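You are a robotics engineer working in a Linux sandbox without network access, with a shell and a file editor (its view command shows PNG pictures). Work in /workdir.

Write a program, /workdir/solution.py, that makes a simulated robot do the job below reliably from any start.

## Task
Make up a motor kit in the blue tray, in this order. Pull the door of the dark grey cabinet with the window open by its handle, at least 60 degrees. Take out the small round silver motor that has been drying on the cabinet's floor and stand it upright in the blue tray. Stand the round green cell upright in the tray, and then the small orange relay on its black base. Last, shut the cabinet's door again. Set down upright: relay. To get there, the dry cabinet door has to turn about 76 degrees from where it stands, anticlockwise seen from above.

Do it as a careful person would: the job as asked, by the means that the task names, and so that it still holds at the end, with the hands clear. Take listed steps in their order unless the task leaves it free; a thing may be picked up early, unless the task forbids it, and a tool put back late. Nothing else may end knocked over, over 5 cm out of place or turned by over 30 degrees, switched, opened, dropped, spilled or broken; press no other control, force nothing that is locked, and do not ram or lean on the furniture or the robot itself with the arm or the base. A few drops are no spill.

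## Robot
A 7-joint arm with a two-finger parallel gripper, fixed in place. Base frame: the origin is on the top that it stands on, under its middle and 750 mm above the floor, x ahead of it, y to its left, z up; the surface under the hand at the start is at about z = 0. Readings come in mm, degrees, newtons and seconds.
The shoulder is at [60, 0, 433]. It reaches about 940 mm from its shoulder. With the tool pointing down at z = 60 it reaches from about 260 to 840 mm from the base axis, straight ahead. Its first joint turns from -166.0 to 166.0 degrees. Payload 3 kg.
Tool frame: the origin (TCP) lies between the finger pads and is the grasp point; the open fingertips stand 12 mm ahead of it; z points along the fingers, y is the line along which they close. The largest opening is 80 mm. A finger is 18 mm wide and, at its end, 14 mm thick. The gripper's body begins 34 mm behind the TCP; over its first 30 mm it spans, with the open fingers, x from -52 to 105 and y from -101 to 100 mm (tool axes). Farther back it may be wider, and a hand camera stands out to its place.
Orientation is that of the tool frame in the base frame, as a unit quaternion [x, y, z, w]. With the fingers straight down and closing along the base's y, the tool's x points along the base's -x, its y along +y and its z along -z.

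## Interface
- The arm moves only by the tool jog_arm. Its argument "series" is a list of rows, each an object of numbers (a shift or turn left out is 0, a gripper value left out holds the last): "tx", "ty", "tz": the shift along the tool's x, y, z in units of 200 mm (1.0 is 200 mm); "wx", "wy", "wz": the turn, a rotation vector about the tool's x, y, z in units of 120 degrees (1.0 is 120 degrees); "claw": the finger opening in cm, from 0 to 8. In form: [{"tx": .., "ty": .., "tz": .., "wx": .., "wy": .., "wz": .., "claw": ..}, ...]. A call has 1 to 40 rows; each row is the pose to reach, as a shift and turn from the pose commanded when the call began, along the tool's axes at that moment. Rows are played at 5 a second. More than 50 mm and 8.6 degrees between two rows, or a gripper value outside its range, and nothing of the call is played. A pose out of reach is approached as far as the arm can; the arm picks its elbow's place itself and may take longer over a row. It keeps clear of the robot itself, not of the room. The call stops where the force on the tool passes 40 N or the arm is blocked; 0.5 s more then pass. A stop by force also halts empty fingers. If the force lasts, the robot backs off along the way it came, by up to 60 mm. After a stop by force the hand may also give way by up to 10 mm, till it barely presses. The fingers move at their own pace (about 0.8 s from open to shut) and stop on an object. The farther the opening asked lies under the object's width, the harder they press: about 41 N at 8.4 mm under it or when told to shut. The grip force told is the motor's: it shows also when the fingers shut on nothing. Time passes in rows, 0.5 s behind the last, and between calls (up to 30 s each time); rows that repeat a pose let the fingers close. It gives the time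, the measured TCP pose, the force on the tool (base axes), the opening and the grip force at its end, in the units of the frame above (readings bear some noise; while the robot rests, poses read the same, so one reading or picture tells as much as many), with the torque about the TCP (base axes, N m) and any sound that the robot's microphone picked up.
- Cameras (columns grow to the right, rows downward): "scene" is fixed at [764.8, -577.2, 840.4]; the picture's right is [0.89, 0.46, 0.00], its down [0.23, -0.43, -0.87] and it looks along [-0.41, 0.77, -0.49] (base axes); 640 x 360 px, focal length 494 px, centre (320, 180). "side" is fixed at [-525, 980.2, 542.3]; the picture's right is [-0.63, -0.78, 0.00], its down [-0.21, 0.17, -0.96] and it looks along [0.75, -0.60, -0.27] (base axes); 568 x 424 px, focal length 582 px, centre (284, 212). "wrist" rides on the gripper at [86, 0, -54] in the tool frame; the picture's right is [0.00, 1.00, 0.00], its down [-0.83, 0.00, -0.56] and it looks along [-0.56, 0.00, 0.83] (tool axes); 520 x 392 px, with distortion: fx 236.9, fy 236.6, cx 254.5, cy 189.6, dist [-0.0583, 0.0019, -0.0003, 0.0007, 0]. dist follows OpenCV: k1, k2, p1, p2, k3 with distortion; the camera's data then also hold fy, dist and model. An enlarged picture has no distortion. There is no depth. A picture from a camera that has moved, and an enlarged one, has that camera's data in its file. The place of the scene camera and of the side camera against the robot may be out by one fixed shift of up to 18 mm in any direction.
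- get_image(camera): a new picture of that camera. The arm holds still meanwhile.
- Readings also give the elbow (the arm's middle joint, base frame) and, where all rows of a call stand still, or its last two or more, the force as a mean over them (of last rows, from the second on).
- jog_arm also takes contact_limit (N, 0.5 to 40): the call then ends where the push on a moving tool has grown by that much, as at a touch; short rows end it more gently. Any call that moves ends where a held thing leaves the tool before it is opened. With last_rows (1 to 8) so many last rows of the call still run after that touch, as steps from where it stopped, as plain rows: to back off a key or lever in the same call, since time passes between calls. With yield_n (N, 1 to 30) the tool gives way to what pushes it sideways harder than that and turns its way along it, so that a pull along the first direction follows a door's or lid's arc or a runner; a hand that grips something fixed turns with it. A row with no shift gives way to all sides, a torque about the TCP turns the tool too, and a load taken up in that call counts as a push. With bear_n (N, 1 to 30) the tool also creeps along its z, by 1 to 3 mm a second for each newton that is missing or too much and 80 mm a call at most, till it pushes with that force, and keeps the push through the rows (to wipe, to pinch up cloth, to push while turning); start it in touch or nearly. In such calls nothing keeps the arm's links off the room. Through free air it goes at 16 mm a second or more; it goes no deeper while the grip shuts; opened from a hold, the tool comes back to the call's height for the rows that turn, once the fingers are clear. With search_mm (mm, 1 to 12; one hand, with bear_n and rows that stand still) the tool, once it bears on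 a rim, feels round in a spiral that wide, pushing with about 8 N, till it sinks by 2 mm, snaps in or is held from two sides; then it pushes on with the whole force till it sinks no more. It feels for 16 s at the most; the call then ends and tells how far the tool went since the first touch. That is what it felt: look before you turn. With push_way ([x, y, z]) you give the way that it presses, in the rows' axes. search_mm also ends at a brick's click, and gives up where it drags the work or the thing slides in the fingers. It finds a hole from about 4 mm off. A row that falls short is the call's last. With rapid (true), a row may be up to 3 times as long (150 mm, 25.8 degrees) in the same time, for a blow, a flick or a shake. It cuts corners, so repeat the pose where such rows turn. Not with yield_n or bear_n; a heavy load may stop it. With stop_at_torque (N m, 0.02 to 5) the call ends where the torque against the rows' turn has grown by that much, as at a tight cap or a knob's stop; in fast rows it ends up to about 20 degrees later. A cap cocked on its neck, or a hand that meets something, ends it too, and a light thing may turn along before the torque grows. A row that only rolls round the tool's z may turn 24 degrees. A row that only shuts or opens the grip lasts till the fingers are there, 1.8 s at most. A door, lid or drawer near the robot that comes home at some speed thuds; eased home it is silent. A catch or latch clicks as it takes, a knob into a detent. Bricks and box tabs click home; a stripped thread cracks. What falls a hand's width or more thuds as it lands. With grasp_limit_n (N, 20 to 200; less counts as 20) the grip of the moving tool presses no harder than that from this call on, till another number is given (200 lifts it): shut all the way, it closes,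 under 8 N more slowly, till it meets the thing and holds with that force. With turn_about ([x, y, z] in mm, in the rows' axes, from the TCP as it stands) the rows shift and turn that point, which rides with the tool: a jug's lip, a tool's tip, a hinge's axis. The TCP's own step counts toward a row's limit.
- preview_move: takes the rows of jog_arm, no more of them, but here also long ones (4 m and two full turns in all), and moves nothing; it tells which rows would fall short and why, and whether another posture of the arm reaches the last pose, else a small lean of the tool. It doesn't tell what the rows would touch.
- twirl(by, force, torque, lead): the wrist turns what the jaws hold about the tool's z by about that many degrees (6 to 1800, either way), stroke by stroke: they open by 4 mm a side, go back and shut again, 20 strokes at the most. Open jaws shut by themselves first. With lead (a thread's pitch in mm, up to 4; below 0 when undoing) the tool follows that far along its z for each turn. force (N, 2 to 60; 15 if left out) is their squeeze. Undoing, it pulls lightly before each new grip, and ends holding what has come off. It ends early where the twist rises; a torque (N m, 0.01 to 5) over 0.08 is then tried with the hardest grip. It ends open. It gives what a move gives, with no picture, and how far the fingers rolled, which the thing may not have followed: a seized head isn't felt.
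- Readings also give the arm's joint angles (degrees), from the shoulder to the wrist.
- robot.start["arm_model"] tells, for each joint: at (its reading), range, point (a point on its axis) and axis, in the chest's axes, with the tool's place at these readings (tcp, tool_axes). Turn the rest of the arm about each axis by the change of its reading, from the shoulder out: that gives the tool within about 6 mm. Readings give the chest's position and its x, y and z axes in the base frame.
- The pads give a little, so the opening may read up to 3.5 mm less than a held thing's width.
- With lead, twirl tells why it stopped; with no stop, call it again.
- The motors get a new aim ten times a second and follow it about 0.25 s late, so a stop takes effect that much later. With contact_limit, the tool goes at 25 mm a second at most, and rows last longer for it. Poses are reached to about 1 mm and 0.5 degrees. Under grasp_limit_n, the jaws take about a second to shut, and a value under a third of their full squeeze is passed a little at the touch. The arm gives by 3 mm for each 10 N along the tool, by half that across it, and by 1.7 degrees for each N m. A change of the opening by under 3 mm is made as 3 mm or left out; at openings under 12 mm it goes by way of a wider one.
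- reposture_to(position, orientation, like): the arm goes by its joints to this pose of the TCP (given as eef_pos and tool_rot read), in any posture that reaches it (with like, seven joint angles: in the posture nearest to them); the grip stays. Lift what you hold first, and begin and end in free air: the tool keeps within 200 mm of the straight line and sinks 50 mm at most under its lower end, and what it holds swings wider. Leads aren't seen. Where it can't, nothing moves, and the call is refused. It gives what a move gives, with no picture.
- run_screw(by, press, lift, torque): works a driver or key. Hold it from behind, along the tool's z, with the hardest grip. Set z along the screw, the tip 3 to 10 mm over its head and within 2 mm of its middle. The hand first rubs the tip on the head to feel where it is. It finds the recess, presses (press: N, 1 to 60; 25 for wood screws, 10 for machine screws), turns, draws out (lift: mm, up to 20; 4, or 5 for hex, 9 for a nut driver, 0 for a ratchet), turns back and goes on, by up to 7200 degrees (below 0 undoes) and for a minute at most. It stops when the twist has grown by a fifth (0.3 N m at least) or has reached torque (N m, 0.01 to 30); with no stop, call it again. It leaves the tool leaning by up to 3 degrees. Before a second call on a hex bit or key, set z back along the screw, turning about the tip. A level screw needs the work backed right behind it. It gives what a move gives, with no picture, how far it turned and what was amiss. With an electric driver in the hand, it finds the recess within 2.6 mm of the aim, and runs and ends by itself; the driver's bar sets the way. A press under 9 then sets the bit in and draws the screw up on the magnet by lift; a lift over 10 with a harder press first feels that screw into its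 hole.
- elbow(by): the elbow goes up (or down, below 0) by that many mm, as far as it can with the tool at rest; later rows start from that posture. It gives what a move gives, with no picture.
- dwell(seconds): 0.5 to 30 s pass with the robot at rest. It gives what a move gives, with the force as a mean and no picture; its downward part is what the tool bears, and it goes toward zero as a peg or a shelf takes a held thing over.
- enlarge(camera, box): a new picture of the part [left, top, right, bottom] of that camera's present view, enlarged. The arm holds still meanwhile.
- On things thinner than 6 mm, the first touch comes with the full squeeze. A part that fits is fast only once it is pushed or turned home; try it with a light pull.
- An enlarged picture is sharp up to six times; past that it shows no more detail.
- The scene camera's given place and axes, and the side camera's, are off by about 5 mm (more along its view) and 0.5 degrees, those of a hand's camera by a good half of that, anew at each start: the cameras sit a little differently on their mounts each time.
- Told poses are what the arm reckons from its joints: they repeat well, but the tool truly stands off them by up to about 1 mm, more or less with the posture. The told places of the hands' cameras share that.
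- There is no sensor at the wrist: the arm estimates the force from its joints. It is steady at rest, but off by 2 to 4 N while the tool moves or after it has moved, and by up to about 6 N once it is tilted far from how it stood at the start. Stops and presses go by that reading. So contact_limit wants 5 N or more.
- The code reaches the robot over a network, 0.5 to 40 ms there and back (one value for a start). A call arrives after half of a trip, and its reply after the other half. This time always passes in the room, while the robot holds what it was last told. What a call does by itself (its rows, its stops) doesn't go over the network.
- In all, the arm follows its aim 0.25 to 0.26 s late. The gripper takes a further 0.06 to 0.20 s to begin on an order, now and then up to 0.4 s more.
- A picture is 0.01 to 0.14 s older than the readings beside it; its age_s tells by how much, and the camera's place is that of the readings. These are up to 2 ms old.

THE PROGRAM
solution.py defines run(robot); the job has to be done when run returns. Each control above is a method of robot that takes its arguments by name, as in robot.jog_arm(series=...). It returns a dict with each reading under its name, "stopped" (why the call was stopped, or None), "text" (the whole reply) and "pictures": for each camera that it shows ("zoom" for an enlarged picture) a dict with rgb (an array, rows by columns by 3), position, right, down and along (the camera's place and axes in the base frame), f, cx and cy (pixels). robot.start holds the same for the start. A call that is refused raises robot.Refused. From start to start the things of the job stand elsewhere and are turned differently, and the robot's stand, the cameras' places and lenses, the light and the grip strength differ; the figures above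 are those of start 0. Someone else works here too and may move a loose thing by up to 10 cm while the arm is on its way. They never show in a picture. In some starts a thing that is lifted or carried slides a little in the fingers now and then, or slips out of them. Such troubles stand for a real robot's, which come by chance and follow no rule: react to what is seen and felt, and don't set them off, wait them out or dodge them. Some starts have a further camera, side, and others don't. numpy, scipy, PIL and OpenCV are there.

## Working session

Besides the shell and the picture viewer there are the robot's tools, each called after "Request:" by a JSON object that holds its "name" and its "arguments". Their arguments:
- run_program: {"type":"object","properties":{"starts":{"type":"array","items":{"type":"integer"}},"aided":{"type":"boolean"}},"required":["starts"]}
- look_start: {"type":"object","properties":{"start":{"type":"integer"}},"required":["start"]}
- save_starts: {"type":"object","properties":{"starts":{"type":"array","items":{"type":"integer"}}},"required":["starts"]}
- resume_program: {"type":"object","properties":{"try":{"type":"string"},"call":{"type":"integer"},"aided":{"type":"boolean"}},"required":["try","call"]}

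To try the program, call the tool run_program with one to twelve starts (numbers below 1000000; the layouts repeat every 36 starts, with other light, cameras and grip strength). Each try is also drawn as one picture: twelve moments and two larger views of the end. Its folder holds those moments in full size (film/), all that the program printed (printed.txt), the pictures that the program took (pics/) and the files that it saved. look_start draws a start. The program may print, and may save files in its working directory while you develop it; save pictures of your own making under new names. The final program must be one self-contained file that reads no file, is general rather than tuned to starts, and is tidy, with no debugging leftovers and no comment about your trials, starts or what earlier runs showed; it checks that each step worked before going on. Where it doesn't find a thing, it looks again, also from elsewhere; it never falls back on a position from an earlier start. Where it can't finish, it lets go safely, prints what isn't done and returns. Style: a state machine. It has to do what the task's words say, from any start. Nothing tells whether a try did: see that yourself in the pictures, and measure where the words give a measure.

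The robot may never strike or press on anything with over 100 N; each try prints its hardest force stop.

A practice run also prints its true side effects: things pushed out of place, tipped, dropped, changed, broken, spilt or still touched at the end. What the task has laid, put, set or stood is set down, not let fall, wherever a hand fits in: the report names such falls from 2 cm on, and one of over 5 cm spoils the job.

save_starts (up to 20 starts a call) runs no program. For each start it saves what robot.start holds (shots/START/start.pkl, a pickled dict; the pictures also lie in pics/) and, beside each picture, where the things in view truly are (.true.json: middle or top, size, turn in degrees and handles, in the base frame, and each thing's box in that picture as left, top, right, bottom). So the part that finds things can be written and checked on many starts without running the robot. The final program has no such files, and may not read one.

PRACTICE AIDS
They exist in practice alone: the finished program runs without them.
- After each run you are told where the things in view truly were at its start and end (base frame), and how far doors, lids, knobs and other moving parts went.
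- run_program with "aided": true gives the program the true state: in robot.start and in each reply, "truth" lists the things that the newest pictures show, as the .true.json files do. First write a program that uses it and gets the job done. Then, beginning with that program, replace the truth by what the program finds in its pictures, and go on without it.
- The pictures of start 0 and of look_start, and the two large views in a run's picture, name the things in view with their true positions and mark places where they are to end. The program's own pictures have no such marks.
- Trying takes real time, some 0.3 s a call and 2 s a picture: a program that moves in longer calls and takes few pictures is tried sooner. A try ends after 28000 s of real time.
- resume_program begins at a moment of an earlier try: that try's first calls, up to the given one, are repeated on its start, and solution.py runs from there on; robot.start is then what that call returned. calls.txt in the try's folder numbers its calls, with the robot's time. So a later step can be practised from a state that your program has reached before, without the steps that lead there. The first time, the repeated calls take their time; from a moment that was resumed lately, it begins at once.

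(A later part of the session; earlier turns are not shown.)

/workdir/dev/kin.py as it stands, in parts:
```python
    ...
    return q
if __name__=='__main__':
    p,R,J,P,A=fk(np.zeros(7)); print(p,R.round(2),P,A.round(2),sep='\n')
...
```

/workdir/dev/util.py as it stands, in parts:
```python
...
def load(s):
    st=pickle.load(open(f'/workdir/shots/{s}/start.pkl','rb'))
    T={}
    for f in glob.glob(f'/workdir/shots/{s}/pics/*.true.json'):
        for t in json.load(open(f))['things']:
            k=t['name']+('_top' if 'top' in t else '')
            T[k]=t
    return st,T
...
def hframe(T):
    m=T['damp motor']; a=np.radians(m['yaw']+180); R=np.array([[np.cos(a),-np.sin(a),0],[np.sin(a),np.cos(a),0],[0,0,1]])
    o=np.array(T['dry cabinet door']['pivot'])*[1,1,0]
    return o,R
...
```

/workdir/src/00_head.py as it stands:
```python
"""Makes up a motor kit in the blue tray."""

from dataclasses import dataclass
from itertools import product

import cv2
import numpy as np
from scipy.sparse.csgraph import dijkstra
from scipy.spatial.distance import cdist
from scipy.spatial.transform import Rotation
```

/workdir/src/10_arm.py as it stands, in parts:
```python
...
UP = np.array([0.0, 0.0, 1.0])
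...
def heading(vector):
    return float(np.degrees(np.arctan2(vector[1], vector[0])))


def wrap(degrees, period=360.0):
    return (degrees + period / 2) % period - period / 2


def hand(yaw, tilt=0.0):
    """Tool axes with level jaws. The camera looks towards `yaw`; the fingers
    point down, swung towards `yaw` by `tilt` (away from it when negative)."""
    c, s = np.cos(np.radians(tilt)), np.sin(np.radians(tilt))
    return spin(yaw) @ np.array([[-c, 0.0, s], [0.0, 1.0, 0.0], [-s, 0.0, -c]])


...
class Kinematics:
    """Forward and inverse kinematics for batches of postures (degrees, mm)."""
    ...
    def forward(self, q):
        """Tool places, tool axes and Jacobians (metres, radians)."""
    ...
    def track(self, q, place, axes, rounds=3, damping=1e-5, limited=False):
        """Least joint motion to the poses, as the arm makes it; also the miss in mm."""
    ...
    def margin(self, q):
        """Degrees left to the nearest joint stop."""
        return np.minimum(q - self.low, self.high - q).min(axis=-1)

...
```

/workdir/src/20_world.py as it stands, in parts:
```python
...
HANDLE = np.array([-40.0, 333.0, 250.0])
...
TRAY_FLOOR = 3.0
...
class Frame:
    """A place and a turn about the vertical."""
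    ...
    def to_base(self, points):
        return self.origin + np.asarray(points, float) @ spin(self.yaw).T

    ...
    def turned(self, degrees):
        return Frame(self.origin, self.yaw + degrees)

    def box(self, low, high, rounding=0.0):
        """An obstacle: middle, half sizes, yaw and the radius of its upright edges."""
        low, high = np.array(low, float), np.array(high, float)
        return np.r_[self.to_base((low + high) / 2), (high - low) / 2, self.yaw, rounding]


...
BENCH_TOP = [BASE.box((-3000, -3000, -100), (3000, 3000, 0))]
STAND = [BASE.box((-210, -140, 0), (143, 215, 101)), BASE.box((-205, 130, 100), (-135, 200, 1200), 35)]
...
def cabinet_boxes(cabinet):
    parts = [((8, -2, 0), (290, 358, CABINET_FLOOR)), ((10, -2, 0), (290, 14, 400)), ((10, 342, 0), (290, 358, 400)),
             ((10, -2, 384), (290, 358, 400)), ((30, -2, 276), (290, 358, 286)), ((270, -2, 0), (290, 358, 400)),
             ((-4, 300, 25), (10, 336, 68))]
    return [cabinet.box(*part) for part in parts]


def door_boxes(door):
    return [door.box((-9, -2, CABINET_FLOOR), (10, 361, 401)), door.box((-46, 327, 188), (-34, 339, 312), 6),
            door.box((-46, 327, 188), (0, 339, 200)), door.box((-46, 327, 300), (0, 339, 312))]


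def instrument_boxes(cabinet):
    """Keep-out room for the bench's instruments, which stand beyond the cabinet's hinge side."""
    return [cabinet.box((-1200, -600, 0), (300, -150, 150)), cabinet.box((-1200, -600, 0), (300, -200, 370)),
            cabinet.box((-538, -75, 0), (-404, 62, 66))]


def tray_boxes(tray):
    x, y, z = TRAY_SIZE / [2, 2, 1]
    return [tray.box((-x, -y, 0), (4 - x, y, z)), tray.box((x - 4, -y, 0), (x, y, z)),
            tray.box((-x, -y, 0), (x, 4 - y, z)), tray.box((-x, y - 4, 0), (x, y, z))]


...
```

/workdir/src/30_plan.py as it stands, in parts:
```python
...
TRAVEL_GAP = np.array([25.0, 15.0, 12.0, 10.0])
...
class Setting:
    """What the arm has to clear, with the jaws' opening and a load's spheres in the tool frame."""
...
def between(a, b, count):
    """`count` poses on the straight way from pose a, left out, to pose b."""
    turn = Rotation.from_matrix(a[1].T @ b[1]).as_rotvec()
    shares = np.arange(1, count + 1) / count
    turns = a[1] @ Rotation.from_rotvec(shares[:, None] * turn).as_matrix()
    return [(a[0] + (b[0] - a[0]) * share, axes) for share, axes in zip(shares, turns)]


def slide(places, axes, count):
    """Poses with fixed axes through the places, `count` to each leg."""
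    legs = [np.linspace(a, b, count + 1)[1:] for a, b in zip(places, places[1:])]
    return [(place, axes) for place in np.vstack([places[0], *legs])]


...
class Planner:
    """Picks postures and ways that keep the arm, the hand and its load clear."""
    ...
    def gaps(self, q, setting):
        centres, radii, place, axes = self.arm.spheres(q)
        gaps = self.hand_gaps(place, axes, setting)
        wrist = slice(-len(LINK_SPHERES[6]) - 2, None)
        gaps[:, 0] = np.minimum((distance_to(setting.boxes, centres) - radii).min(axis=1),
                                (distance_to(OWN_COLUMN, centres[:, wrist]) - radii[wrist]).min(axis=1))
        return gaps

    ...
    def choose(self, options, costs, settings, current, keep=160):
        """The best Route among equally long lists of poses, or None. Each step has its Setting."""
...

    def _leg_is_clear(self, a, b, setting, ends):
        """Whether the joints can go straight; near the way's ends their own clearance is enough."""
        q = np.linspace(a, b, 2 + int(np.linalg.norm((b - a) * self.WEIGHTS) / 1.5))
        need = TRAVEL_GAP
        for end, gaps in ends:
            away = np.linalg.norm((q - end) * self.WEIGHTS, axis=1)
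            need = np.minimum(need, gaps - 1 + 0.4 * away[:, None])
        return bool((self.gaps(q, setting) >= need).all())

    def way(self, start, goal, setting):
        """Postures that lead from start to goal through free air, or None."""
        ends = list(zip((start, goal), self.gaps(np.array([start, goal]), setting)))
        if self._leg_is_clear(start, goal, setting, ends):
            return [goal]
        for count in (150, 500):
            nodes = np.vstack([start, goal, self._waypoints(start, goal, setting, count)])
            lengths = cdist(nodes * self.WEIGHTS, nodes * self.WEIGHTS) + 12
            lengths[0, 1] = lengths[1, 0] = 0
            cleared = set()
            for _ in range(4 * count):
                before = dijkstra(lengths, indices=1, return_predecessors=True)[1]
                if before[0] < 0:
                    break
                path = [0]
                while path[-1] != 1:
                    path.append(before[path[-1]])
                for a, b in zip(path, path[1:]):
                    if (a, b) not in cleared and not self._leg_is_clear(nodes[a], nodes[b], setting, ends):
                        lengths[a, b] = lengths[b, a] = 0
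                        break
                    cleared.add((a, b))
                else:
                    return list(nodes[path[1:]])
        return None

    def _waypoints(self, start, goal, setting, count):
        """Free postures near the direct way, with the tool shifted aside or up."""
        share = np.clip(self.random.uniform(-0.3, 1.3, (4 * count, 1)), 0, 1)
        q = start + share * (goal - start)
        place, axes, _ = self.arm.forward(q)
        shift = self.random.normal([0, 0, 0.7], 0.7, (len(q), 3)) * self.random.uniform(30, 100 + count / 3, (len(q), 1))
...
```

```bash
cd /workdir; cat > dev/dbg.py <<'E'
import sys,time; sys.path.insert(0,'dev')
from util import *
for f in ['00_head','10_arm','20_world','30_plan']: exec(open(f'src/{f}.py').read())
st,T=load(27); o,R=hframe(T); cab=Frame(o,heading(R[:,0])); K=Kinematics(st); P=Planner(K)
fixed=BENCH_TOP+STAND+cabinet_boxes(cab)+instrument_boxes(cab)
rng=np.random.default_rng(0); end=72
for tilt,dz,y0,slip in [(45,25,25,0),(45,-25,25,0),(55,-25,25,0),(55,25,25,0),(55,25,30,20),(65,0,25,20),(75,0,25,20),(75,0,25,40),(90,0,25,30),(90,0,0,10),(75,30,10,10),(90,30,-30,-20)]:
  for flip in (0,1):
    angs=np.linspace(0,end,20)
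    def pose(a):
        y=cab.yaw+y0+a-slip*a/end
        return cab.turned(a).to_base(HANDLE+dz*UP),(hand(y+180,-tilt) if flip else hand(y,tilt))
    ps=[pose(a) for a in angs]; n=400
    q=rng.uniform([-100,-70,-120,100,-160,-25,-200],[100,70,120,160,160,90,110],(n,7))
    q,miss=K.track(q,ps[0][0],ps[0][1],rounds=30,damping=1e-3,limited=True); q=q[miss<.5]; q0=q.copy()
    if not len(q): continue
    G=[];M=[];J=[]
    for a,p in zip(angs,ps):
        q1,e=K.track(q,p[0],p[1]); J.append(np.abs(q1-q).max(1)); q=q1
        G.append(P.gaps(q,Setting(fixed+door_boxes(cab.turned(a)),34))); M.append(np.minimum(q-K.low,K.high-q))
    G=np.array(G);M=np.array(M);J=np.max(J,0)
    sc=np.minimum(G[:,:,0].min(0)/3,M.min((0,2)))-np.clip(J-15,0,99); b=sc.argmax()
    print((tilt,dz,y0,slip,flip),q0[b].round(),q[b].round(),G[:,b,:3].min(0).round(),G[:,b,0].argmin(),'m',M[:,b].min().round(),M[:,b].min(0).argmin()+1,'j',J[b].round())
E
python3 dev/dbg.py
```

```text
(45, 25, 25, 0, 0) [  97.   43.  -81.  142.  126.   41. -104.] [  75.   11. -124.  152.   31.   78. -168.] [63.  8.  8.] 19 m 4.0 4 j 7.0
(45, 25, 25, 0, 1) [ 97.  46. -81. 143. 126.  43.  78.] [  71.   12. -119.  152.   32.   79.   11.] [ 62. -10.   8.] 19 m 4.0 4 j 7.0
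(45, -25, 25, 0, 0) [  84.   38.  -67.  139.  135.   37. -117.] [  61.   -6. -111.  154.   21.   64. -161.] [30. -2.  8.] 16 m 6.0 4 j 10.0
(45, -25, 25, 0, 1) [-95. -39. 113. 140. 135.  37.  64.] [-124.    7.   74.  154.   19.   64.   21.] [ 30. -10.   8.] 16 m 6.0 4 j 12.0
(55, -25, 25, 0, 0) [  77.   31.  -62.  142.  149.   42. -136.] [  73.  -15. -126.  148.   17.   72. -158.] [20.  8.  8.] 19 m 7.0 4 j 12.0
(55, -25, 25, 0, 1) [-102.  -32.  117.  142.  149.   42.   45.] [-110.   16.   57.  148.   15.   71.   23.] [20.  1.  8.] 19 m 7.0 4 j 9.0
(55, 25, 25, 0, 0) [ -91.  -26.  106.  143.  143.   36. -132.] [ -90.    1.   38.  148.   25.   83. -164.] [33. 13.  8.] 19 m 5.0 4 j 11.0
(55, 25, 25, 0, 1) [ 89.  27. -75. 143. 143.  37.  49.] [  89.   -1. -141.  148.   25.   83.   16.] [33.  7.  8.] 19 m 5.0 4 j 10.0
(55, 25, 30, 20, 0) [ -43.   14.   54.  137.  148.   19. -171.] [ -82.   -3.   26.  153.   35.   80. -161.] [33.  5.  6.] 19 m 2.0 4 j 7.0
(55, 25, 30, 20, 1) [-45.  14.  55. 137. 149.  19.   8.] [-85.  -3.  29. 153.  35.  80.  19.] [33.  5.  6.] 19 m 2.0 4 j 8.0
(65, 0, 25, 20, 0) [-104.  -25.  117.  146.  157.   49. -148.] [-133.   21.   70.  152.   24.   73. -151.] [ 3. 17.  8.] 19 m 2.0 4 j 13.0
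(65, 0, 25, 20, 1) [-103.  -25.  116.  146.  157.   49.   33.] [-133.   21.   70.  152.   24.   73.   29.] [ 3. 17.  8.] 19 m 2.0 4 j 15.0
(75, 0, 25, 20, 0) [ -67.   39.   66.  144.  158.   43. -207.] [-127.   30.   61.  148.   22.   78. -149.] [-11.  20.   8.] 19 m 2.0 7 j 11.0
(75, 0, 25, 20, 1) [ 110.  -44. -112.  144.  158.   41.  -32.] [  50.  -33. -117.  148.   19.   77.   33.] [-11.  20.   8.] 19 m 2.0 4 j 15.0
(75, 0, 25, 40, 0) [ -59.   30.   61.  145.  157.   47. -197.] [-137.   21.   65.  157.   40.   71. -156.] [21. 20.  8.] 19 m -0.0 4 j 14.0
(75, 0, 25, 40, 1) [-60.  31.  62. 145. 157.  46. -18.] [-138.   22.   65.  157.   39.   71.   25.] [21. 20.  8.] 19 m -0.0 4 j 10.0
(90, 0, 25, 30, 0) [ -65.   46.   59.  147.  144.   62. -207.] [-106.   28.   35.  145.   37.   89. -161.] [-6. 22.  9.] 19 m 2.0 7 j 7.0
(90, 0, 25, 30, 1) [  99.  -76. -113.  143.  140.   42.  -52.] [  49.  -42. -125.  147.   24.   80.   32.] [-6. 22.  9.] 19 m 4.0 4 j 12.0
(90, 0, 0, 10, 0) [ -86.  -52.  118.  146. -144.   59. -147.] [-165. -107.  121.  148. -145.  200.  -90.] [-65.  26.  10.] 18 m -21.0 6 j 12.0
(90, 0, 0, 10, 1) [-73.  76.  63. 150. 158.  79. -64.] [-127.   36.   51.  149.   32.   80.   26.] [ 3. 26. 10.] 19 m 1.0 4 j 11.0
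(90, 30, -30, -20, 0) [ -89.  -39.  120.  140. -105.   54. -186.] [-162. -111.  111.  153. -178.  201. -117.] [-66.  26.   7.] 18 m -22.0 6 j 17.0
(90, 30, -30, -20, 1) [ 119.  -95. -113.  148.  162.  119.  -81.] [  40.  -38. -117.  151.   29.   80.   33.] [-10.  26.   7.] 9 m -6.0 4 j 16.0
```

```bash
cd /workdir; cat > src/40_robot.py <<'E'
# --------------------------------------------------------------------------
# Driving the robot
# --------------------------------------------------------------------------

class Setback(Exception):
    """A step did not work out."""


class Arm:
    """The robot's controls, in poses of the base frame."""

    def __init__(self, robot):
        self.robot = robot
        self.kinematics = Kinematics(robot.start)
        self.planner = Planner(self.kinematics)
        self._note(robot.start)

    def _note(self, reply):
        self.place = np.array(reply["eef_pos"], float)
        self.axes = Rotation.from_quat(reply["tool_rot"]).as_matrix()
        self.joints = np.array(reply["joint angles"], float)
        self.force = np.array(reply["contact_force"], float)
        self.opening = reply["opening"]
        self.stopped = reply["stopped"]
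        self.text = reply["text"]

    @property
    def pose(self):
        return self.place, self.axes

    def follow(self, poses, origin=None, **options):
        """Plays poses as rows, counted from `origin` or else the measured pose. False if stopped."""
        place, axes = origin or self.pose
        rows = []
        for goal_place, goal_axes in poses:
            shift = axes.T @ (goal_place - place) / 200
            turn = Rotation.from_matrix(axes.T @ goal_axes).as_rotvec(degrees=True) / 120
            rows.append(dict(zip(("tx", "ty", "tz", "wx", "wy", "wz"), map(float, (*shift, *turn)))))
        self._note(self.robot.jog_arm(series=rows, **options))
        return not self.stopped

    def line(self, place, axes=None, step=20.0, **options):
        """Straight to a pose, at most `step` mm to a row."""
        axes = self.axes if axes is None else axes
        turn = np.degrees(Rotation.from_matrix(self.axes.T @ axes).magnitude())
        count = int(np.clip(np.ceil(max(np.linalg.norm(place - self.place) / step, turn / 6)), 1, 39))
        return self.follow(between(self.pose, (place, axes), count) + [(place, axes)], **options)

    def jaws(self, opening, **options):
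        self._note(self.robot.jog_arm(series=[{"claw": float(opening) / 10}] * 2, **options))

    def travel(self, posture, setting, hop=45.0):
        """Through free air to a posture, in hops short enough to stay on the planned way."""
        way = self.planner.way(self.joints, posture, setting)
        if way is None:
            raise Setback("no free way for the arm")
        for corner in way:
            count = int(np.ceil(np.linalg.norm((corner - self.joints) * Planner.WEIGHTS) / hop + 1e-6))
            for q in np.linspace(self.joints, corner, count + 1)[1:]:
                place, axes, _ = self.kinematics.forward(q)
                self._note(self.robot.reposture_to(position=place[0].tolist(), like=q.tolist(),
                                                   orientation=Rotation.from_matrix(axes[0]).as_quat().tolist()))
                if self.stopped:
                    raise Setback(f"the arm was stopped on its way: {self.stopped}")
E
cat > dev/aided1.py <<'E'
import pickle,time
np.set_printoptions(suppress=True,linewidth=200,precision=1)
class Spy:
    def __init__(s,r): s.r=r; s.start=r.start; s.Refused=r.Refused; s.n=0; s.truth={}; s.data=[]; s.upd(r.start)
    def upd(s,r):
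        for t in r.get('truth',[]):
            if 'top' not in t: s.truth[t['name']]=t
    def __getattr__(s,k):
        def f(**a):
            s.n+=1; t=time.time(); r=getattr(s.r,k)(**a); s.upd(r)
            if 'eef_pos' in r:
                ex=[l for l in r['text'].split('\n') if l.split(':')[0] not in ('time','eef_pos','tool_rot','contact_force','ft_torque','opening','grasp_force','joint angles','elbow','chest position','chest axes',"joints allow a turn about the tool's z of")]
                print(s.n,k[:4],r['time'],np.array(r['eef_pos']),np.array(r['joint angles']).round(),'F',r['contact_force'],'T',r['ft_torque'],'w',r['opening'],r['grasp_force'],r['stopped'] or '',ex or '', ('dq %.1f'%np.abs(np.array(a['like'])-r['joint angles']).max()) if 'like' in a else '')
            return r
        return f
    def look(s,tag,cam='wrist'):
        r=s.get_image(camera=cam); p=r['pictures'][cam]; s.data.append((tag,p,{t['name']:t for t in r['truth'] if 'top' not in t},dict(s.truth)))
        pickle.dump(s.data,open('data.pkl','wb'))
PARTS={'damp motor':(27,49,24),'cell with a tab':(26,50,33),'open relay':(22,26,18)}
def run(robot):
    robot=Spy(robot); arm=Arm(robot); P=arm.planner; T=robot.truth
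    d=T['dry cabinet door']; cab=Frame(np.array(d['pivot'])*[1,1,0],wrap(T['damp motor']['yaw']+180))
    fixed=BENCH_TOP+STAND+cabinet_boxes(cab)+instrument_boxes(cab)
    def goto(options,costs,sets,travel_set):
        r=P.choose(options,costs,sets,arm.joints)
        if r is None: raise Setback('no route')
        print('route cost %.1f'%r.cost,r.index); arm.travel(r.posture,travel_set); return r
    def view(target,yaws,pitches,dists,boxes,tag):
        opts=[];cost=[]
        for (i,y),(j,p),(k,dd) in product(enumerate(yaws),enumerate(pitches),enumerate(dists)):
            R=hand(y,p-34); along=R@np.array([-0.562,0,0.827]); opts.append([(target-dd*along-R@np.array([86,0,-54]),R)]); cost.append(1.5*i+3*j+3*k)
        s=Setting(boxes,arm.opening); goto(opts,cost,[s],s); robot.look(tag)
    W=fixed+door_boxes(cab)
    view(cab.to_base([-300,170,0]),cab.yaw+np.array([90,-90,70,-70]),[10,20],[420,380],W,'survey')
    view(cab.to_base([0,200,150]),cab.yaw+np.array([0,15,-15]),[60,50],[380,330],W,'cabinet')
    def swing(a0,a1):
        angs=np.linspace(a0,a1,21); opts=[];cost=[];par=[]
        for (tilt,dz),lead in product([(35,40),(45,20),(45,0),(52,-20),(55,10)],[0,8,15,20,25]):
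            ps=[(cab.turned(a).to_base(HANDLE+dz*UP),hand(cab.yaw+a+lead,tilt)) for a in angs]
            pre=[(ps[0][0]-d*ps[0][1][:,2],ps[0][1]) for d in (45,22)]; post=[(ps[-1][0]-d*ps[-1][1][:,2],ps[-1][1]) for d in (22,45)]
            opts.append(pre+ps+post); cost.append(0); par.append((tilt,dz,lead))
        sets=[Setting(fixed+door_boxes(cab.turned(a)),32) for a in np.r_[a0,a0,angs,a1,a1]]
        arm.jaws(32)
        r=goto(opts,cost,sets,sets[0]); print(par[r.index]); robot.look('handle')
        arm.line(*r.poses[2],step=10); arm.jaws(0)
        ps=r.poses[2:-2]; fine=[ps[0]]
        for a,b in zip(ps,ps[1:]): fine+=between(a,b,2)
        for i in range(0,40,8):
            arm.follow(fine[i+1:i+9],origin=fine[i])
        arm.jaws(32); arm.line(*r.poses[-1],step=10); robot.look('handle_after'); print(T['dry cabinet door']['now'])
    swing(0,76)
    W=fixed+door_boxes(cab.turned(76))
    view(cab.to_base([40,223,125]),cab.yaw+np.array([0,-15,15]),[55,45,65],[220,260],W,'motor')
    slots=[-44,0,44]; placed=[]
    for name,(w,h,g) in PARTS.items():
        t=T[name]; foot=np.array([*t['centre'][:2],t['foot_top_z'][0]])
        if name!='damp motor':
            view(foot+10*UP,heading(foot)+np.array([0,30,-30,60,-60,90,-90,150,-150]),[25,10,40],[200,250],W+placed,'look '+name)
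            t=T[name]; foot=np.array([*t['centre'][:2],t['foot_top_z'][0]])
        tr=T['blue board tray']; tray=Frame(np.array(tr['centre'])*[1,1,0],tr['yaw'])
        B=W+tray_boxes(tray)+placed+[Frame(np.array([*T[n]['centre'][:2],T[n]['foot_top_z'][0]])).box((-14,-14,0),(14,14,PARTS[n][1]),14) for n in PARTS if n!=name and n in T]
        yaws=t['yaw']+np.array([0,180]) if 'relay' in name else np.arange(0,360,15)
        opts=[];cost=[];par=[]
        for y,tilt in product(yaws,[0,10,-10,20,-20,30,-30,40,-40]):
            R=hand(y,tilt); p=foot+g*UP
            out=p+12*UP+cab.to_base([-85,0,0])-cab.origin if name=='damp motor' else p+12*UP-55*R[:,2]
            opts.append(slide([p-70*R[:,2],p,p+12*UP,out],R,3)); cost.append(abs(tilt)/5); par.append((y,tilt))
        wide=w+30
        arm.jaws(wide)
        r=goto(opts,cost,[Setting(B,wide)]*4+[Setting(B,w)]*6,Setting(B,wide)); y,tilt=par[r.index]; print(name,par[r.index]); robot.look('pre '+name)
        t=T[name]; print('moved',np.array(t['centre'][:2])-foot[:2])
        arm.line(*r.poses[3],step=10); robot.look('at '+name); arm.jaws(0); arm.line(*r.poses[6],step=6); arm.line(*r.poses[9],step=15); robot.look('held '+name); print(T[name])
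        R=r.poses[3][1]; load=np.array([[*(R.T@((z-g)*UP)),14] for z in np.linspace(14,h-10,3)])
        view_needed=False
        tr=T['blue board tray']; tray=Frame(np.array(tr['centre'])*[1,1,0],tr['yaw'])
        opts=[];cost=[];par=[]
        for x,y in product(slots,np.arange(0,360,15)):
            R=hand(tray.yaw+y,tilt); p=tray.to_base([x,0,TRAY_FLOOR+g])
            opts.append(slide([p+62*UP,p,p-50*R[:,2]],R,3)); cost.append(5*(x==0)); par.append((x,y))
        r=goto(opts,cost,[Setting(B,w)]*3+[Setting(B,w+14)]*4,Setting(B,w,load)); x=par[r.index][0]; slots.remove(x); print(par[r.index]); robot.look('over '+name); print(T[name])
        p,R=r.poses[3]
        arm.line(p+8*UP,R,step=12); arm.line(p-2*UP,R,step=1.5,contact_limit=6); arm.jaws(w+14); arm.line(*r.poses[-1],step=10); robot.look('placed '+name); print(T[name])
        placed.append(Frame(tray.to_base([x,0,3])).box((-14,-14,0),(14,14,h),14))
    view(tray.to_base([0,0,20]),heading(tray.origin)+np.array([0,30,-30,60,-60,90,-90]),[25,10,40],[230,280],W+placed,'tray')
    swing(76,-0.3)
    view(cab.to_base([0,200,150]),cab.yaw+np.array([0,15,-15]),[60,50],[380,330],fixed+door_boxes(cab),'cabinet')
E
cat src/00_head.py src/10_arm.py src/20_world.py src/30_plan.py src/40_robot.py dev/aided1.py > solution.py
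```

```text
(no output)
```

Request:
{"name": "run_program", "arguments": {"starts": [0], "aided": true}}

```text
start 0: the program crashed; ended at 32 s after 19 calls; force stops 0; side effects: none; picture: runs/005_start0/film.png
truly, at the start (base frame, mm): dry cabinet door middle [504.0, 445.0, 250.0], turned to 0.0 degrees (shut 0.0, open 92.0); damp motor middle [502.0, 502.0, 125.0], turned -135.0 degrees; blue board tray top [368.0, 460.0, 3.0], turned -132.0 degrees; cell with a tab middle [345.0, 320.0, 25.0], turned -153.0 degrees; open relay middle [412.0, 278.0, 13.0], turned 63.0 degrees; blue board tray middle [368.0, 460.0, 15.0], turned -132.0 degrees; power resistor middle [342.0, 117.0, 5.0], turned -139.0 degrees; salvage board middle [417.0, 191.0, 7.0], turned -135.0 degrees; dry cabinet power switch middle [409.0, 543.0, 45.0], turned to -7.0 degrees (shut -7.0, open 7.0)
truly, at the end (base frame, mm): dry cabinet door middle [476.0, 223.0, 250.0], turned to 76.1 degrees (shut 0.0, open 92.0); damp motor middle [502.0, 502.0, 125.0], turned -135.0 degrees; blue board tray top [368.0, 460.0, 3.0], turned -132.0 degrees; cell with a tab middle [345.0, 320.0, 25.0], turned -153.0 degrees; open relay middle [412.0, 278.0, 13.0], turned 63.0 degrees; hot air wand middle [619.0, -18.0, 225.0], turned -135.0 degrees; test jig clamp lid middle [306.0, -23.0, 55.0], turned to -0.0 degrees (shut 0.0, open 100.0); power resistor middle [342.0, 117.0, 5.0], turned -139.0 degrees; hot air station heat knob middle [569.0, 34.0, 60.0], turned to 0.0 degrees (shut 0.0, open 120.0); hot air wand lead middle [587.0, -73.0, 119.0]; test jig middle [311.0, -28.0, 20.0], turned -135.0 degrees; salvage board middle [417.0, 191.0, 7.0], turned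 -135.0 degrees; washed board middle [488.0, 120.0, 1.0], turned -135.0 degrees; power supply power switch middle [439.0, -103.0, 40.0], turned to -7.0 degrees (shut -7.0, open 7.0); power supply voltage knob middle [388.0, -147.0, 52.0], turned to 0.0 degrees (shut 0.0, open 180.0); hot air station power switch middle [629.0, 88.0, 40.0], turned to -7.0 degrees (shut -7.0, open 7.0)
truly, parts that move: dry cabinet door turns from 0 (shut) to 92 (open) degrees: 0 at the start, 0 to 76.1 on the way, 76.1 at the end; dry cabinet power switch turns from -7 (shut) to 7 (open) degrees: -7 at the start, -7 to -7 on the way, -7 at the end; test jig clamp lid turns from 0 (shut) to 100 (open) degrees: -0 at the start, -0 to -0 on the way, -0 at the end; hot air station heat knob turns from 0 (shut) to 120 (open) degrees: 0 at the start, 0 to 0 on the way, 0 at the end; power supply power switch turns from -7 (shut) to 7 (open) degrees: -7 at the start, -7 to -7 on the way, -7 at the end; power supply voltage knob turns from 0 (shut) to 180 (open) degrees: 0 at the start, 0 to 0 on the way, 0 at the end; hot air station power switch turns from -7 (shut) to 7 (open) degrees: -7 at the start, -7 to -7 on the way, -7 at the end
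-3. 135.  95.  11. -94.] F [0.3, -1.0, 1.8] T [0.06, 0.03, 0.19] w 32.2 0.0   dq 0.6
8 repo 13.2 [353.6 494.4 301.4] [  72.   13.   -8.  124.  142.    3. -141.] F [2.0, 0.0, 2.4] T [0.0, 0.21, 0.32] w 32.2 0.0   dq 3.4
(45, 20, 20)
10 jog_ 15.0 [367.7 523.4 270. ] [  73.   21.   -9.  118.  143.    4. -141.] F [-0.3, -0.3, 1.8] T [0.07, 0.07, 0.21] w 32.2 0.1   
11 jog_ 16.3 [367.3 523.4 270. ] [  73.   21.   -9.  118.  143.    4. -141.] F [-0.6, -0.4, 1.6] T [0.37, -0.19, 0.15] w 9.9 41.0  ['mean force: [-0.63, -0.12, 1.65]'] 
12 jog_ 18.4 [322.  446.2 270.2] [  68.    7.   -6.  139.  126.   17. -140.] F [3.5, 0.9, 0.3] T [-0.02, 0.23, 0.49] w 9.9 41.4   
13 jog_ 20.5 [298.9 361.3 270.1] [  63.   -5.   -9.  155.  103.   28. -137.] F [0.4, 3.0, 0.1] T [-0.03, 0.11, 0.52] w 9.9 41.7   
14 jog_ 23.3 [298.7 273.1 270.3] [  53.  -13.  -17.  164.   73.   42. -138.] F [0.1, 2.2, 0.4] T [0.27, -0.19, 0.33] w 9.9 41.1   
15 jog_ 25.4 [321.5 187.6 270.1] [  42.  -12.  -26.  160.   46.   57. -144.] F [2.3, 4.2, -5.5] T [-0.09, -0.2, 0.26] w 9.9 41.1   
16 jog_ 27.6 [366.9 110.  270.1] [  36.   -1.  -31.  148.   30.   71. -156.] F [2.7, 5.3, -6.3] T [-0.12, -0.11, 0.36] w 9.9 40.8   
17 jog_ 29.8 [366.7 110.1 269.1] [  36.   -1.  -31.  148.   30.   71. -157.] F [0.1, 2.0, -0.5] T [0.0, -0.04, 0.24] w 31.9 0.0  ['mean force: [-0.18, 2.48, -0.88]'] 
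18 jog_ 31.5 [390.3  90.1 303.5] [  34.   -3.  -33.  143.   26.   77. -154.] F [1.0, 1.7, -0.5] T [0.02, 0.01, 0.19] w 31.9 0.0   
76.1
route cost 1.8 0
Traceback (most recent call last):
  File "solution.py", line 507, in run
    view(cab.to_base([40,223,125]),cab.yaw+np.array([0,-15,15]),[55,45,65],[220,260],W,'motor')
    ~~~~^^^^^^^^^^^^^^^^^^^^^^^^^^^^^^^^^^^^^^^^^^^^^^^^^^^^^^^^^^^^^^^^^^^^^^^^^^^^^^^^^^^^^^^
  File "solution.py", line 486, in view
    s=Setting(boxes,arm.opening); goto(opts,cost,[s],s); robot.look(tag)
                                  ~~~~^^^^^^^^^^^^^^^^^
  File "solution.py", line 481, in goto
    print('route cost %.1f'%r.cost,r.index); arm.travel(r.posture,travel_set); return r
                                             ~~~~~~~~~~^^^^^^^^^^^^^^^^^^^^^^
  File "solution.py", line 446, in travel
    raise Setback("no free way for the arm")
<run_path>.Setback: no free way for the arm
```

```bash
cd /workdir; python3 - <<'E'
s=open('src/30_plan.py').read()
i=s.index("    def _leg_is_clear")
s=s[:i]+'''    def _leg_is_clear(self, a, b, setting, ends):
        """Whether the joints can go straight; near the way's ends their own clearance is enough."""
        for spacing in (9.0, 1.5):
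            q = np.linspace(a, b, 2 + int(np.linalg.norm((b - a) * self.WEIGHTS) / spacing))
            need = TRAVEL_GAP
            for end, gaps in ends:
                away = np.linalg.norm((q - end) * self.WEIGHTS, axis=1)
                need = np.minimum(need, gaps - 1 + 0.4 * away[:, None])
            if (self.gaps(q, setting) < need).any():
                return False
        return True

    def way(self, start, goal, setting):
        """Postures that lead from start to goal through free air, or None."""
        ends = list(zip((start, goal), self.gaps(np.array([start, goal]), setting)))

        def clear(a, b):
            return self._leg_is_clear(a, b, setting, ends)

        if clear(start, goal):
            return [goal]
        for spread in (120, 260, 400, 400):
            nodes = self._waypoints(start, goal, setting, spread)
            out, back = (np.linalg.norm((nodes - end) * self.WEIGHTS, axis=1) for end in (start, goal))
            first, last = [], []
            for n in np.argsort(out + back):
                sees_start, sees_goal = clear(start, nodes[n]), clear(nodes[n], goal)
                if sees_start and sees_goal:
                    return [nodes[n], goal]
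                first += [n] * sees_start
                last += [n] * sees_goal
            across = cdist(nodes * self.WEIGHTS, nodes * self.WEIGHTS)
            for a, b in sorted(product(first, last), key=lambda ab: out[ab[0]] + across[ab] + back[ab[1]])[:500]:
                if clear(nodes[a], nodes[b]):
                    return [nodes[a], nodes[b], goal]
        return None

    def _waypoints(self, start, goal, setting, spread, count=120):
        """Free postures beside the direct way, with the tool shifted by up to about `spread` mm."""
        share = np.clip(self.random.uniform(-0.3, 1.3, (8 * count, 1)), 0, 1)
        q = start + share * (goal - start)
        place, axes, _ = self.arm.forward(q)
        shift = self.random.normal([0, 0, 0.6], 0.5, (len(q), 3)) * self.random.uniform(0.2, 1, (len(q), 1))
        q, _ = self.arm.track(q, place + spread * shift, axes, rounds=6, damping=1e-2, limited=True)
        return q[(self.gaps(q, setting) > TRAVEL_GAP + 3).all(axis=1) & (self.arm.margin(q) > 4)][:count]
'''
open('src/30_plan.py','w').write(s)
s=open('src/00_head.py').read().replace("from scipy.sparse.csgraph import dijkstra\n","")
open('src/00_head.py','w').write(s)
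E
cat > dev/fake.py <<'E'
# kinematic stand-in for dry runs of the planner
import sys,time; sys.path.insert(0,'/workdir/dev')
from util import *
from scipy.spatial.transform import Rotation
class Fake:
    class Refused(Exception): pass
    def __init__(s,n,G):
        s.st,s.T=load(n); s.K=G['Kinematics'](s.st); s.q=np.array(s.st['joint angles']); s.w=80; s.t=0
        if 'blue board tray' not in s.T:
            t=s.T['blue board tray_top']; s.T['blue board tray']=dict(name='blue board tray',centre=t['top'],yaw=t['yaw'])
        s.start=dict(s.st,truth=list(s.T.values()))
    def rep(s):
        p,R,_=s.K.forward(s.q)
        return dict(eef_pos=p[0].tolist(),tool_rot=Rotation.from_matrix(R[0]).as_quat().tolist(),contact_force=[0,0,0],ft_torque=[0,0,0],opening=s.w,grasp_force=0,stopped=None,text='time: 0',time=s.t,**{'joint angles':s.q.tolist()})
    def reposture_to(s,position,orientation,like): s.q=np.array(like); return s.rep()
    def jog_arm(s,series,**k):
        p,R,_=s.K.forward(s.q); p,R=p[0],R[0]
        for r in series:
            g=lambda n: r.get(n,0)
            s.q=s.K.track(s.q,p+R@np.array([g('tx'),g('ty'),g('tz')])*200,R@Rotation.from_rotvec(np.array([g('wx'),g('wy'),g('wz')])*120,degrees=True).as_matrix())[0][0]
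            if 'claw' in r: s.w=r['claw']*10
        return s.rep()
    def get_image(s,camera): return dict(pictures={camera:None},truth=[])
if __name__=='__main__':
    import io,contextlib,os; os.chdir('/tmp')
    G={'__name__':'x'}; exec(open('/workdir/solution.py').read(),G)
    for n in map(int,sys.argv[1:]):
        f=io.StringIO(); t=time.time()
        with contextlib.redirect_stdout(f):
            try: G['run'](Fake(n,G)); e=''
            except G['Setback'] as x: e='FAIL '+str(x)
        L=f.getvalue().split('\n')
        print(n,e,'%.0fs'%(time.time()-t),sum(' repo ' in l for l in L),[l.split()[2] for l in L if l.startswith('route')],[l.replace('np.int64','').replace('np.float64','').replace('cell with a tab','c').replace('damp motor','m').replace('open relay','r') for l in L if l.startswith(('(','damp','cell','open'))])
E
python3 -c "
import sys; sys.path.insert(0,'dev')
from util import *
for s in range(36):
    st,T=load(s); o,R=hframe(T); t=T.get('blue board tray_top')
    print(s,(R.T@(np.array(t['top'])-o)).round()[:2], round((t['yaw']-np.degrees(np.arctan2(R[1,0],R[0,0])))%180),end='; ')
"; echo
cat src/00_head.py src/10_arm.py src/20_world.py src/30_plan.py src/40_robot.py dev/aided1.py > solution.py; export OMP_NUM_THREADS=1 OPENBLAS_NUM_THREADS=1; (python3 dev/fake.py $(seq 0 17) > /tmp/f1.txt 2>&1 & python3 dev/fake.py $(seq 18 35) > /tmp/f2.txt 2>&1; wait); cat /tmp/f1.txt /tmp/f2.txt | tr -d "'"
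```

```text
0 [-84. 288.] 3; 1 [-121.  301.] 169; 2 [-98. 313.] 79; 3 [-349.  197.] 84; 4 [-179.  203.] 9; 5 [-133.  302.] 55; 6 [-134.  271.] 2; 7 [-97. 241.] 173; 8 [-139.  209.] 166; 9 [-154.  305.] 100; 10 [-124.  277.] 15; 11 [-110.  281.] 158; 12 [-124.  295.] 112; 13 [-116.  296.] 17; 14 [-108.  260.] 91; 15 [-342.  307.] 78; 16 [-99. 287.] 53; 17 [-239.  226.] 122; 18 [-165.  286.] 70; 19 [-101.  301.] 20; 20 [-159.  275.] 170; 21 [-85. 206.] 75; 22 [-105.  295.] 123; 23 [-136.  214.] 4; 24 [-203.  290.] 115; 25 [-141.  195.] 87; 26 [-173.  264.] 91; 27 [-136.  286.] 175; 28 [-76. 260.] 83; 29 [-84. 302.] 102; 30 [-110.  209.] 63; 31 [-148.  204.] 87; 32 [-122.  177.] 4; 33 [-210.  279.] 177; 34 [-156.  269.] 80; 35 [-106.  214.] 49; 
0 FAIL no route 5s 19 [3.0, 3.9, 9.7, 1.8, 14.2, 10.4, 2.1, 0.6, 5.8, 9.5] [(45, 20, 20), m ((45), 30), (44, (195)), c ((30), 0), (0, (195))]
1  10s 31 [3.3, 3.9, 9.7, 1.8, 14.2, 9.4, 4.6, 4.2, 1.0, 0.6, 4.1, 7.2, 0.5, 9.0, 5.5] [(45, 20, 20), m ((45), 30), (0, (105)), c ((90), -10), (-44, (0)), r ((-102.0), 0), (44, (15)), (45, 20, 20)]
2  11s 31 [3.5, 3.9, 9.7, 1.8, 14.2, 6.7, 2.8, 2.5, 5.7, 8.7, 9.9, 8.9, 0.8, 9.0, 5.5] [(45, 20, 20), m ((45), 30), (44, (180)), c ((60), -10), (-44, (210)), r ((20.0), 0), (0, (150)), (45, 20, 20)]
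3 FAIL no route 5s 20 [1.0, 1.9, 7.7, 1.8, 12.7, 4.7, 10.0, 3.5, 6.7, 1.0, 3.3] [(45, 20, 20), m ((45), 30), (44, (180)), c ((300), 10), (0, (165)), r ((337.0), 0)]
4 FAIL no route 6s 19 [4.8, 4.4, 9.7, 1.8, 14.8, 10.8, 1.3, 0.6, 0.7, 7.3] [(45, 20, 20), m ((0), 30), (0, (105)), c ((0), 0), (44, (165))]
5  9s 38 [5.1, 4.4, 9.7, 1.8, 14.7, 8.2, 11.6, 21.9, 10.9, 5.9, 3.9, 4.5, 1.6, 9.1, 5.6] [(45, 20, 20), m ((0), 30), (-44, (345)), c ((150), -40), (0, (15)), r ((259.0), 0), (44, (165)), (45, 20, 20)]
6  8s 30 [3.1, 3.9, 9.7, 1.8, 14.2, 10.8, 3.5, 4.0, 0.9, 8.0, 3.0, 6.1, 0.8, 9.1, 5.5] [(45, 20, 20), m ((45), 30), (0, (300)), c ((225), 0), (-44, (165)), r ((80.0), 0), (44, (15)), (45, 20, 20)]
7 FAIL no route 6s 22 [3.2, 3.9, 9.7, 1.8, 14.2, 12.3, 1.9, 1.4, 0.8, 1.0, 3.5] [(45, 20, 20), m ((45), 30), (0, (180)), c ((45), 0), (44, (195)), r ((143.0), 0)]
8 FAIL no route 6s 22 [4.8, 4.4, 9.7, 1.8, 14.7, 10.0, 6.1, 2.2, 1.7, 6.4, 8.3] [(45, 20, 20), m ((0), 30), (-44, (0)), c ((300), 0), (44, (0)), r ((-27.0), 20)]
9 FAIL no route 4s 8 [1.1, 0.8, 6.7, 1.9, 12.7] [(35, 40, 15), m ((60), 40)]
10  9s 32 [3.2, 3.9, 9.7, 1.8, 14.2, 8.4, 12.6, 9.0, 7.4, 2.4, 5.5, 12.4, 0.8, 9.1, 5.5] [(45, 20, 20), m ((45), 30), (-44, (15)), c ((315), 20), (0, (0)), r ((67.0), -10), (44, (345)), (45, 20, 20)]
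11  9s 31 [1.5, 2.7, 7.8, 1.7, 13.5, 7.2, 2.0, 0.7, 1.6, 5.8, 4.1, 8.4, 0.7, 6.7, 3.6] [(35, 40, 15), m ((0), 30), (-44, (0)), c ((0), 0), (44, (15)), r ((-170.0), 0), (0, (345)), (45, 20, 15)]
12 FAIL no route 4s 8 [0.9, 0.9, 6.1, 1.6, 11.4] [(35, 40, 15), m ((330), 40)]
13 FAIL no route 4s 8 [1.3, 0.9, 6.0, 1.6, 11.4] [(35, 40, 15), m ((330), 40)]
14  11s 31 [0.9, 0.9, 6.5, 1.7, 13.1, 8.9, 5.2, 2.5, 4.7, 1.3, 2.9, 9.0, 0.7, 5.9, 2.5] [(35, 40, 15), m ((0), 30), (-44, (15)), c ((285), 0), (44, (15)), r ((92.0), 0), (0, (165)), (45, 20, 8)]
15 FAIL no free way for the arm 13s 13 [3.3, 3.5, 7.2, 1.7, 14.2, 4.7, 11.0] [(45, 20, 20), m ((315), 30), (44, (180))]
16 FAIL no route 5s 8 [0.8, 1.0, 6.0, 1.6, 11.4] [(35, 40, 8), m ((330), 40)]
17 FAIL no route 4s 8 [0.7, 0.9, 6.1, 1.6, 11.4] [(35, 40, 15), m ((330), 40)]
18 FAIL no route 5s 22 [3.2, 3.9, 9.7, 1.8, 14.2, 6.8, 7.7, 4.4, 2.2, 14.5] [(45, 20, 20), m ((45), 30), (-44, (0)), c ((45), 20), (44, (165))]
19 FAIL no route 4s 8 [0.7, 0.9, 6.1, 1.6, 11.4] [(35, 40, 15), m ((330), 40)]
20 FAIL no route 5s 8 [0.8, 0.9, 6.5, 1.7, 11.4] [(45, 20, 8), m ((330), 40)]
21 FAIL no route 7s 24 [4.8, 4.4, 9.8, 1.8, 14.7, 9.9, 4.0, 2.5, 6.8, 5.9, 13.0] [(45, 20, 20), m ((0), 30), (0, (120)), c ((345), 0), (44, (165)), r ((-45.0), 20)]
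22  10s 32 [0.8, 0.9, 6.5, 1.7, 13.0, 5.9, 5.0, 2.5, 6.9, 8.9, 7.2, 16.2, 0.8, 6.0, 2.5] [(35, 40, 15), m ((0), 30), (-44, (0)), c ((285), 0), (0, (30)), r ((-99.0), 10), (44, (30)), (45, 20, 8)]
23 FAIL no free way for the arm 13s 15 [3.3, 4.0, 9.9, 1.8, 14.3, 8.4, 16.2] [(45, 20, 20), m ((45), 30), (-44, (0))]
24 FAIL no free way for the arm 10s 13 [4.5, 4.3, 9.7, 1.8, 14.7, 6.5, 14.0] [(45, 20, 20), m ((0), 30), (-44, (0))]
25  12s 30 [0.9, 0.9, 6.5, 1.7, 13.1, 7.0, 6.8, 2.4, 2.0, 5.9, 4.9, 8.2, 0.8, 5.8, 2.5] [(35, 40, 15), m ((0), 30), (44, (180)), c ((270), 0), (-44, (195)), r ((109.0), 0), (0, (0)), (45, 20, 8)]
26 FAIL no route 4s 8 [1.0, 0.8, 6.7, 1.9, 12.7] [(35, 40, 15), m ((60), 40)]
27  12s 32 [8.9, 7.3, 14.6, 2.7, 18.5, 9.4, 6.5, 4.2, 0.7, 3.1, 4.5, 7.5, 0.9, 14.4, 8.1] [(45, 20, 25), m ((0), 30), (0, (120)), c ((270), 10), (-44, (345)), r ((22.0), 0), (44, (15)), (45, 20, 25)]
28 FAIL no free way for the arm 14s 15 [1.4, 1.7, 7.8, 1.8, 12.7, 9.2, 7.6, 9.5] [(35, 40, 15), m ((45), 30), (0, (75))]
29 FAIL no route 4s 9 [1.4, 0.9, 6.5, 1.9, 12.7] [(35, 40, 15), m ((60), 40)]
30 FAIL no route 4s 8 [0.9, 0.8, 6.7, 1.9, 12.7] [(35, 40, 15), m ((60), 40)]
31 FAIL no free way for the arm 24s 22 [3.0, 3.2, 7.6, 1.7, 14.2, 7.1, 12.5, 19.2, 7.3] [(45, 20, 20), m ((315), 30), (44, (180)), c ((225), 10)]
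32 FAIL no route 4s 9 [1.6, 0.8, 6.7, 1.9, 12.7] [(35, 40, 15), m ((60), 40)]
33 FAIL no route 5s 25 [1.8, 2.3, 7.8, 1.7, 13.6, 9.0, 14.9, 4.5, 2.0, 7.7, 19.6] [(35, 40, 15), m ((0), 30), (44, (165)), c ((255), 10), (-44, (345)), r ((287.0), -30)]
34 FAIL no route 4s 8 [1.1, 1.0, 6.7, 1.9, 12.7] [(35, 40, 15), m ((60), 40)]
35  12s 32 [4.9, 4.4, 9.7, 1.8, 14.7, 10.6, 4.6, 3.1, 1.8, 5.3, 3.9, 7.3, 0.8, 9.2, 5.6] [(45, 20, 20), m ((0), 30), (0, (255)), c ((300), 0), (-44, (345)), r ((287.0), 0), (44, (345)), (45, 20, 20)]
```

Request:
{"name": "run_program", "arguments": {"starts": [1], "aided": true}}

```text
start 1: the program ran to its end; ended at 149 s after 104 calls; force stops 0; side effects: none; picture: runs/006_start1/film.png
truly, at the start (base frame, mm): dry cabinet door middle [504.0, 445.0, 250.0], turned to 0.0 degrees (shut 0.0, open 92.0); damp motor middle [502.0, 502.0, 125.0], turned -135.0 degrees; blue board tray top [333.0, 443.0, 3.0], turned 34.0 degrees; cell with a tab middle [195.0, 250.0, 25.0], turned 77.0 degrees; open relay middle [236.0, 344.0, 13.0], turned -102.0 degrees
truly, at the end (base frame, mm): dry cabinet door middle [504.0, 445.0, 250.0], turned to 0.0 degrees (shut 0.0, open 92.0); damp motor middle [334.0, 443.0, 28.0], turned -41.0 degrees; blue board tray top [333.0, 444.0, 3.0], turned 34.0 degrees; cell with a tab middle [296.0, 419.0, 28.0], turned -173.0 degrees; open relay middle [371.0, 470.0, 16.0], turned -131.0 degrees; salvage board middle [417.0, 191.0, 7.0], turned -135.0 degrees; amplifier board middle [495.0, 269.0, 7.0], turned -135.0 degrees; power resistor middle [343.0, 117.0, 5.0], turned -139.0 degrees; blue board tray middle [333.0, 444.0, 15.0], turned 34.0 degrees; washed board middle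 [488.0, 120.0, 1.0], turned -135.0 degrees; sleeved cell pack middle [573.0, 205.0, 10.0], turned -135.0 degrees; hot air wand middle [619.0, -18.0, 225.0], turned -135.0 degrees; test jig clamp lid middle [306.0, -23.0, 55.0], turned to -0.0 degrees (shut 0.0, open 100.0); hot air station heat knob middle [569.0, 34.0, 60.0], turned to 0.0 degrees (shut 0.0, open 120.0); dry cabinet power switch middle [409.0, 543.0, 45.0], turned to -7.0 degrees (shut -7.0, open 7.0); wire spool middle [689.0, 513.0, 307.0], turned -45.0 degrees
truly, parts that move: dry cabinet door turns from 0 (shut) to 92 (open) degrees: 0 at the start, 0 to 75.9 on the way, 0 at the end; dry cabinet power switch turns from -7 (shut) to 7 (open) degrees: -7 at the start, -7 to -7 on the way, -7 at the end; test jig clamp lid turns from 0 (shut) to 100 (open) degrees: -0 at the start, -0 to -0 on the way, -0 at the end; hot air station heat knob turns from 0 (shut) to 120 (open) degrees: 0 at the start, 0 to 0 on the way, 0 at the end; power supply power switch turns from -7 (shut) to 7 (open) degrees: -7 at the start, -7 to -7 on the way, -7 at the end; power supply voltage knob turns from 0 (shut) to 180 (open) degrees: 0 at the start, 0 to 0 on the way, 0 at the end; hot air station power switch turns from -7 (shut) to 7 (open) degrees: -7 at the start, -7 to -7 on the way, -7 at the end; soldering station heat knob turns from 0 (shut) to 120 (open) degrees: 0 at the start, 0 to 0 on the way, 0 at the end
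': 0, 'foot_top_z': [3.0, 29.0]}
route cost 0.5 0
84 repo 114.9 [320.3 426.6 161.1] [ 55.  24.   3. 131.  -1.  34.   6.] F [1.2, 1.8, -1.5] T [-0.21, 0.31, -0.16] w 35.6 0.0   dq 3.0
86 jog_ 115.8 [320.4 426.8 161. ] [ 55.  24.   3. 130.  -1.  35.   6.] F [1.1, 1.0, -1.7] T [-0.1, 0.29, -0.16] w 31.5 0.0  ['mean force: [1.09, 1.18, -1.67]'] 
route cost 9.0 8
87 repo 122.4 [429.9 375.  391.2] [ 46.   8.  -4. 112.   9.  76. -38.] F [-0.5, 0.7, -2.3] T [-0.07, 0.12, -0.06] w 31.5 0.1   dq 2.3
88 repo 124.1 [401.2 245.7 653.4] [ 35.  -7. -10.  94.  21. 118. -82.] F [1.6, 0.6, -1.7] T [0.1, 0.19, -0.11] w 31.5 0.1   dq 6.1
89 repo 125.7 [444.8 179.3 470.8] [  30.   -5.  -17.  119.   24.   98. -119.] F [1.5, 0.5, -1.6] T [-0.08, 0.31, 0.2] w 31.5 0.0   dq 1.3
90 repo 127.3 [390.6  89.8 301.4] [  23.   -2.  -22.  143.   27.   78. -155.] F [1.0, -0.3, -2.6] T [-0.04, 0.09, -0.16] w 31.5 0.2   dq 3.3
(45, 20, 20)
92 jog_ 129.1 [366.6 110.4 271.1] [  25.   -1.  -20.  148.   30.   72. -156.] F [1.5, -1.3, -1.5] T [0.11, 0.1, 0.0] w 31.5 0.0   
93 jog_ 130.4 [366.8 110.7 270.5] [  25.   -1.  -20.  148.   30.   72. -157.] F [3.8, 0.4, -1.5] T [0.05, 0.06, -0.01] w 9.9 38.3  ['mean force: [2.63, -0.33, -1.28]'] 
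94 jog_ 132.5 [322.1 187.3 270.2] [  30.  -11.  -14.  160.   48.   59. -146.] F [4.6, -2.8, -0.8] T [0.19, 0.01, -0.27] w 9.9 37.6   
95 jog_ 134.6 [298.9 273.1 270.3] [  40.  -12.   -4.  164.   75.   44. -138.] F [8.3, -2.2, -2.1] T [0.41, 0.07, -0.04] w 9.9 37.8   
96 jog_ 136.8 [299.2 361.9 270.3] [  48.   -5.    5.  155.  104.   29. -137.] F [7.2, -3.3, -2.1] T [0.46, -0.16, -0.06] w 9.9 37.5   
97 jog_ 138.9 [322.8 447.6 270.5] [  53.    8.   10.  138.  127.   14. -142.] F [5.2, -3.5, -0.1] T [-0.03, 0.11, 0.07] w 9.9 37.8   
98 jog_ 141.0 [366.9 522.8 270.2] [  65.   21.   -1.  116.  148.    2. -149.] F [2.5, -9.3, 0.7] T [0.12, -0.12, 0.22] w 9.9 38.3  ['heard: click'] 
99 jog_ 143.2 [366.9 522.8 270.2] [  65.   21.   -2.  116.  148.    2. -149.] F [1.4, -3.7, -0.6] T [0.1, 0.06, 0.08] w 31.9 0.1  ['mean force: [1.61, -3.81, -0.58]'] 
100 jog_ 144.9 [355.3 497.6 302.1] [  66.   14.   -2.  122.  149.    2. -149.] F [0.7, -0.1, -1.3] T [-0.11, -0.09, 0.0] w 31.9 0.0   
0.0
route cost 5.6 4
102 repo 146.8 [398.3 385.8 345.8] [  50.   -4.    5.  143.  102.   10. -108.] F [1.3, 0.7, -1.0] T [-0.14, 0.1, 0.1] w 31.9 0.1   dq 6.3
103 repo 148.6 [375.3 258.8 327.6] [ 22. -21.  24. 163.  55.  18. -64.] F [2.2, 1.2, -0.2] T [-0.15, 0.23, -0.11] w 31.9 0.0   dq 0.2
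```

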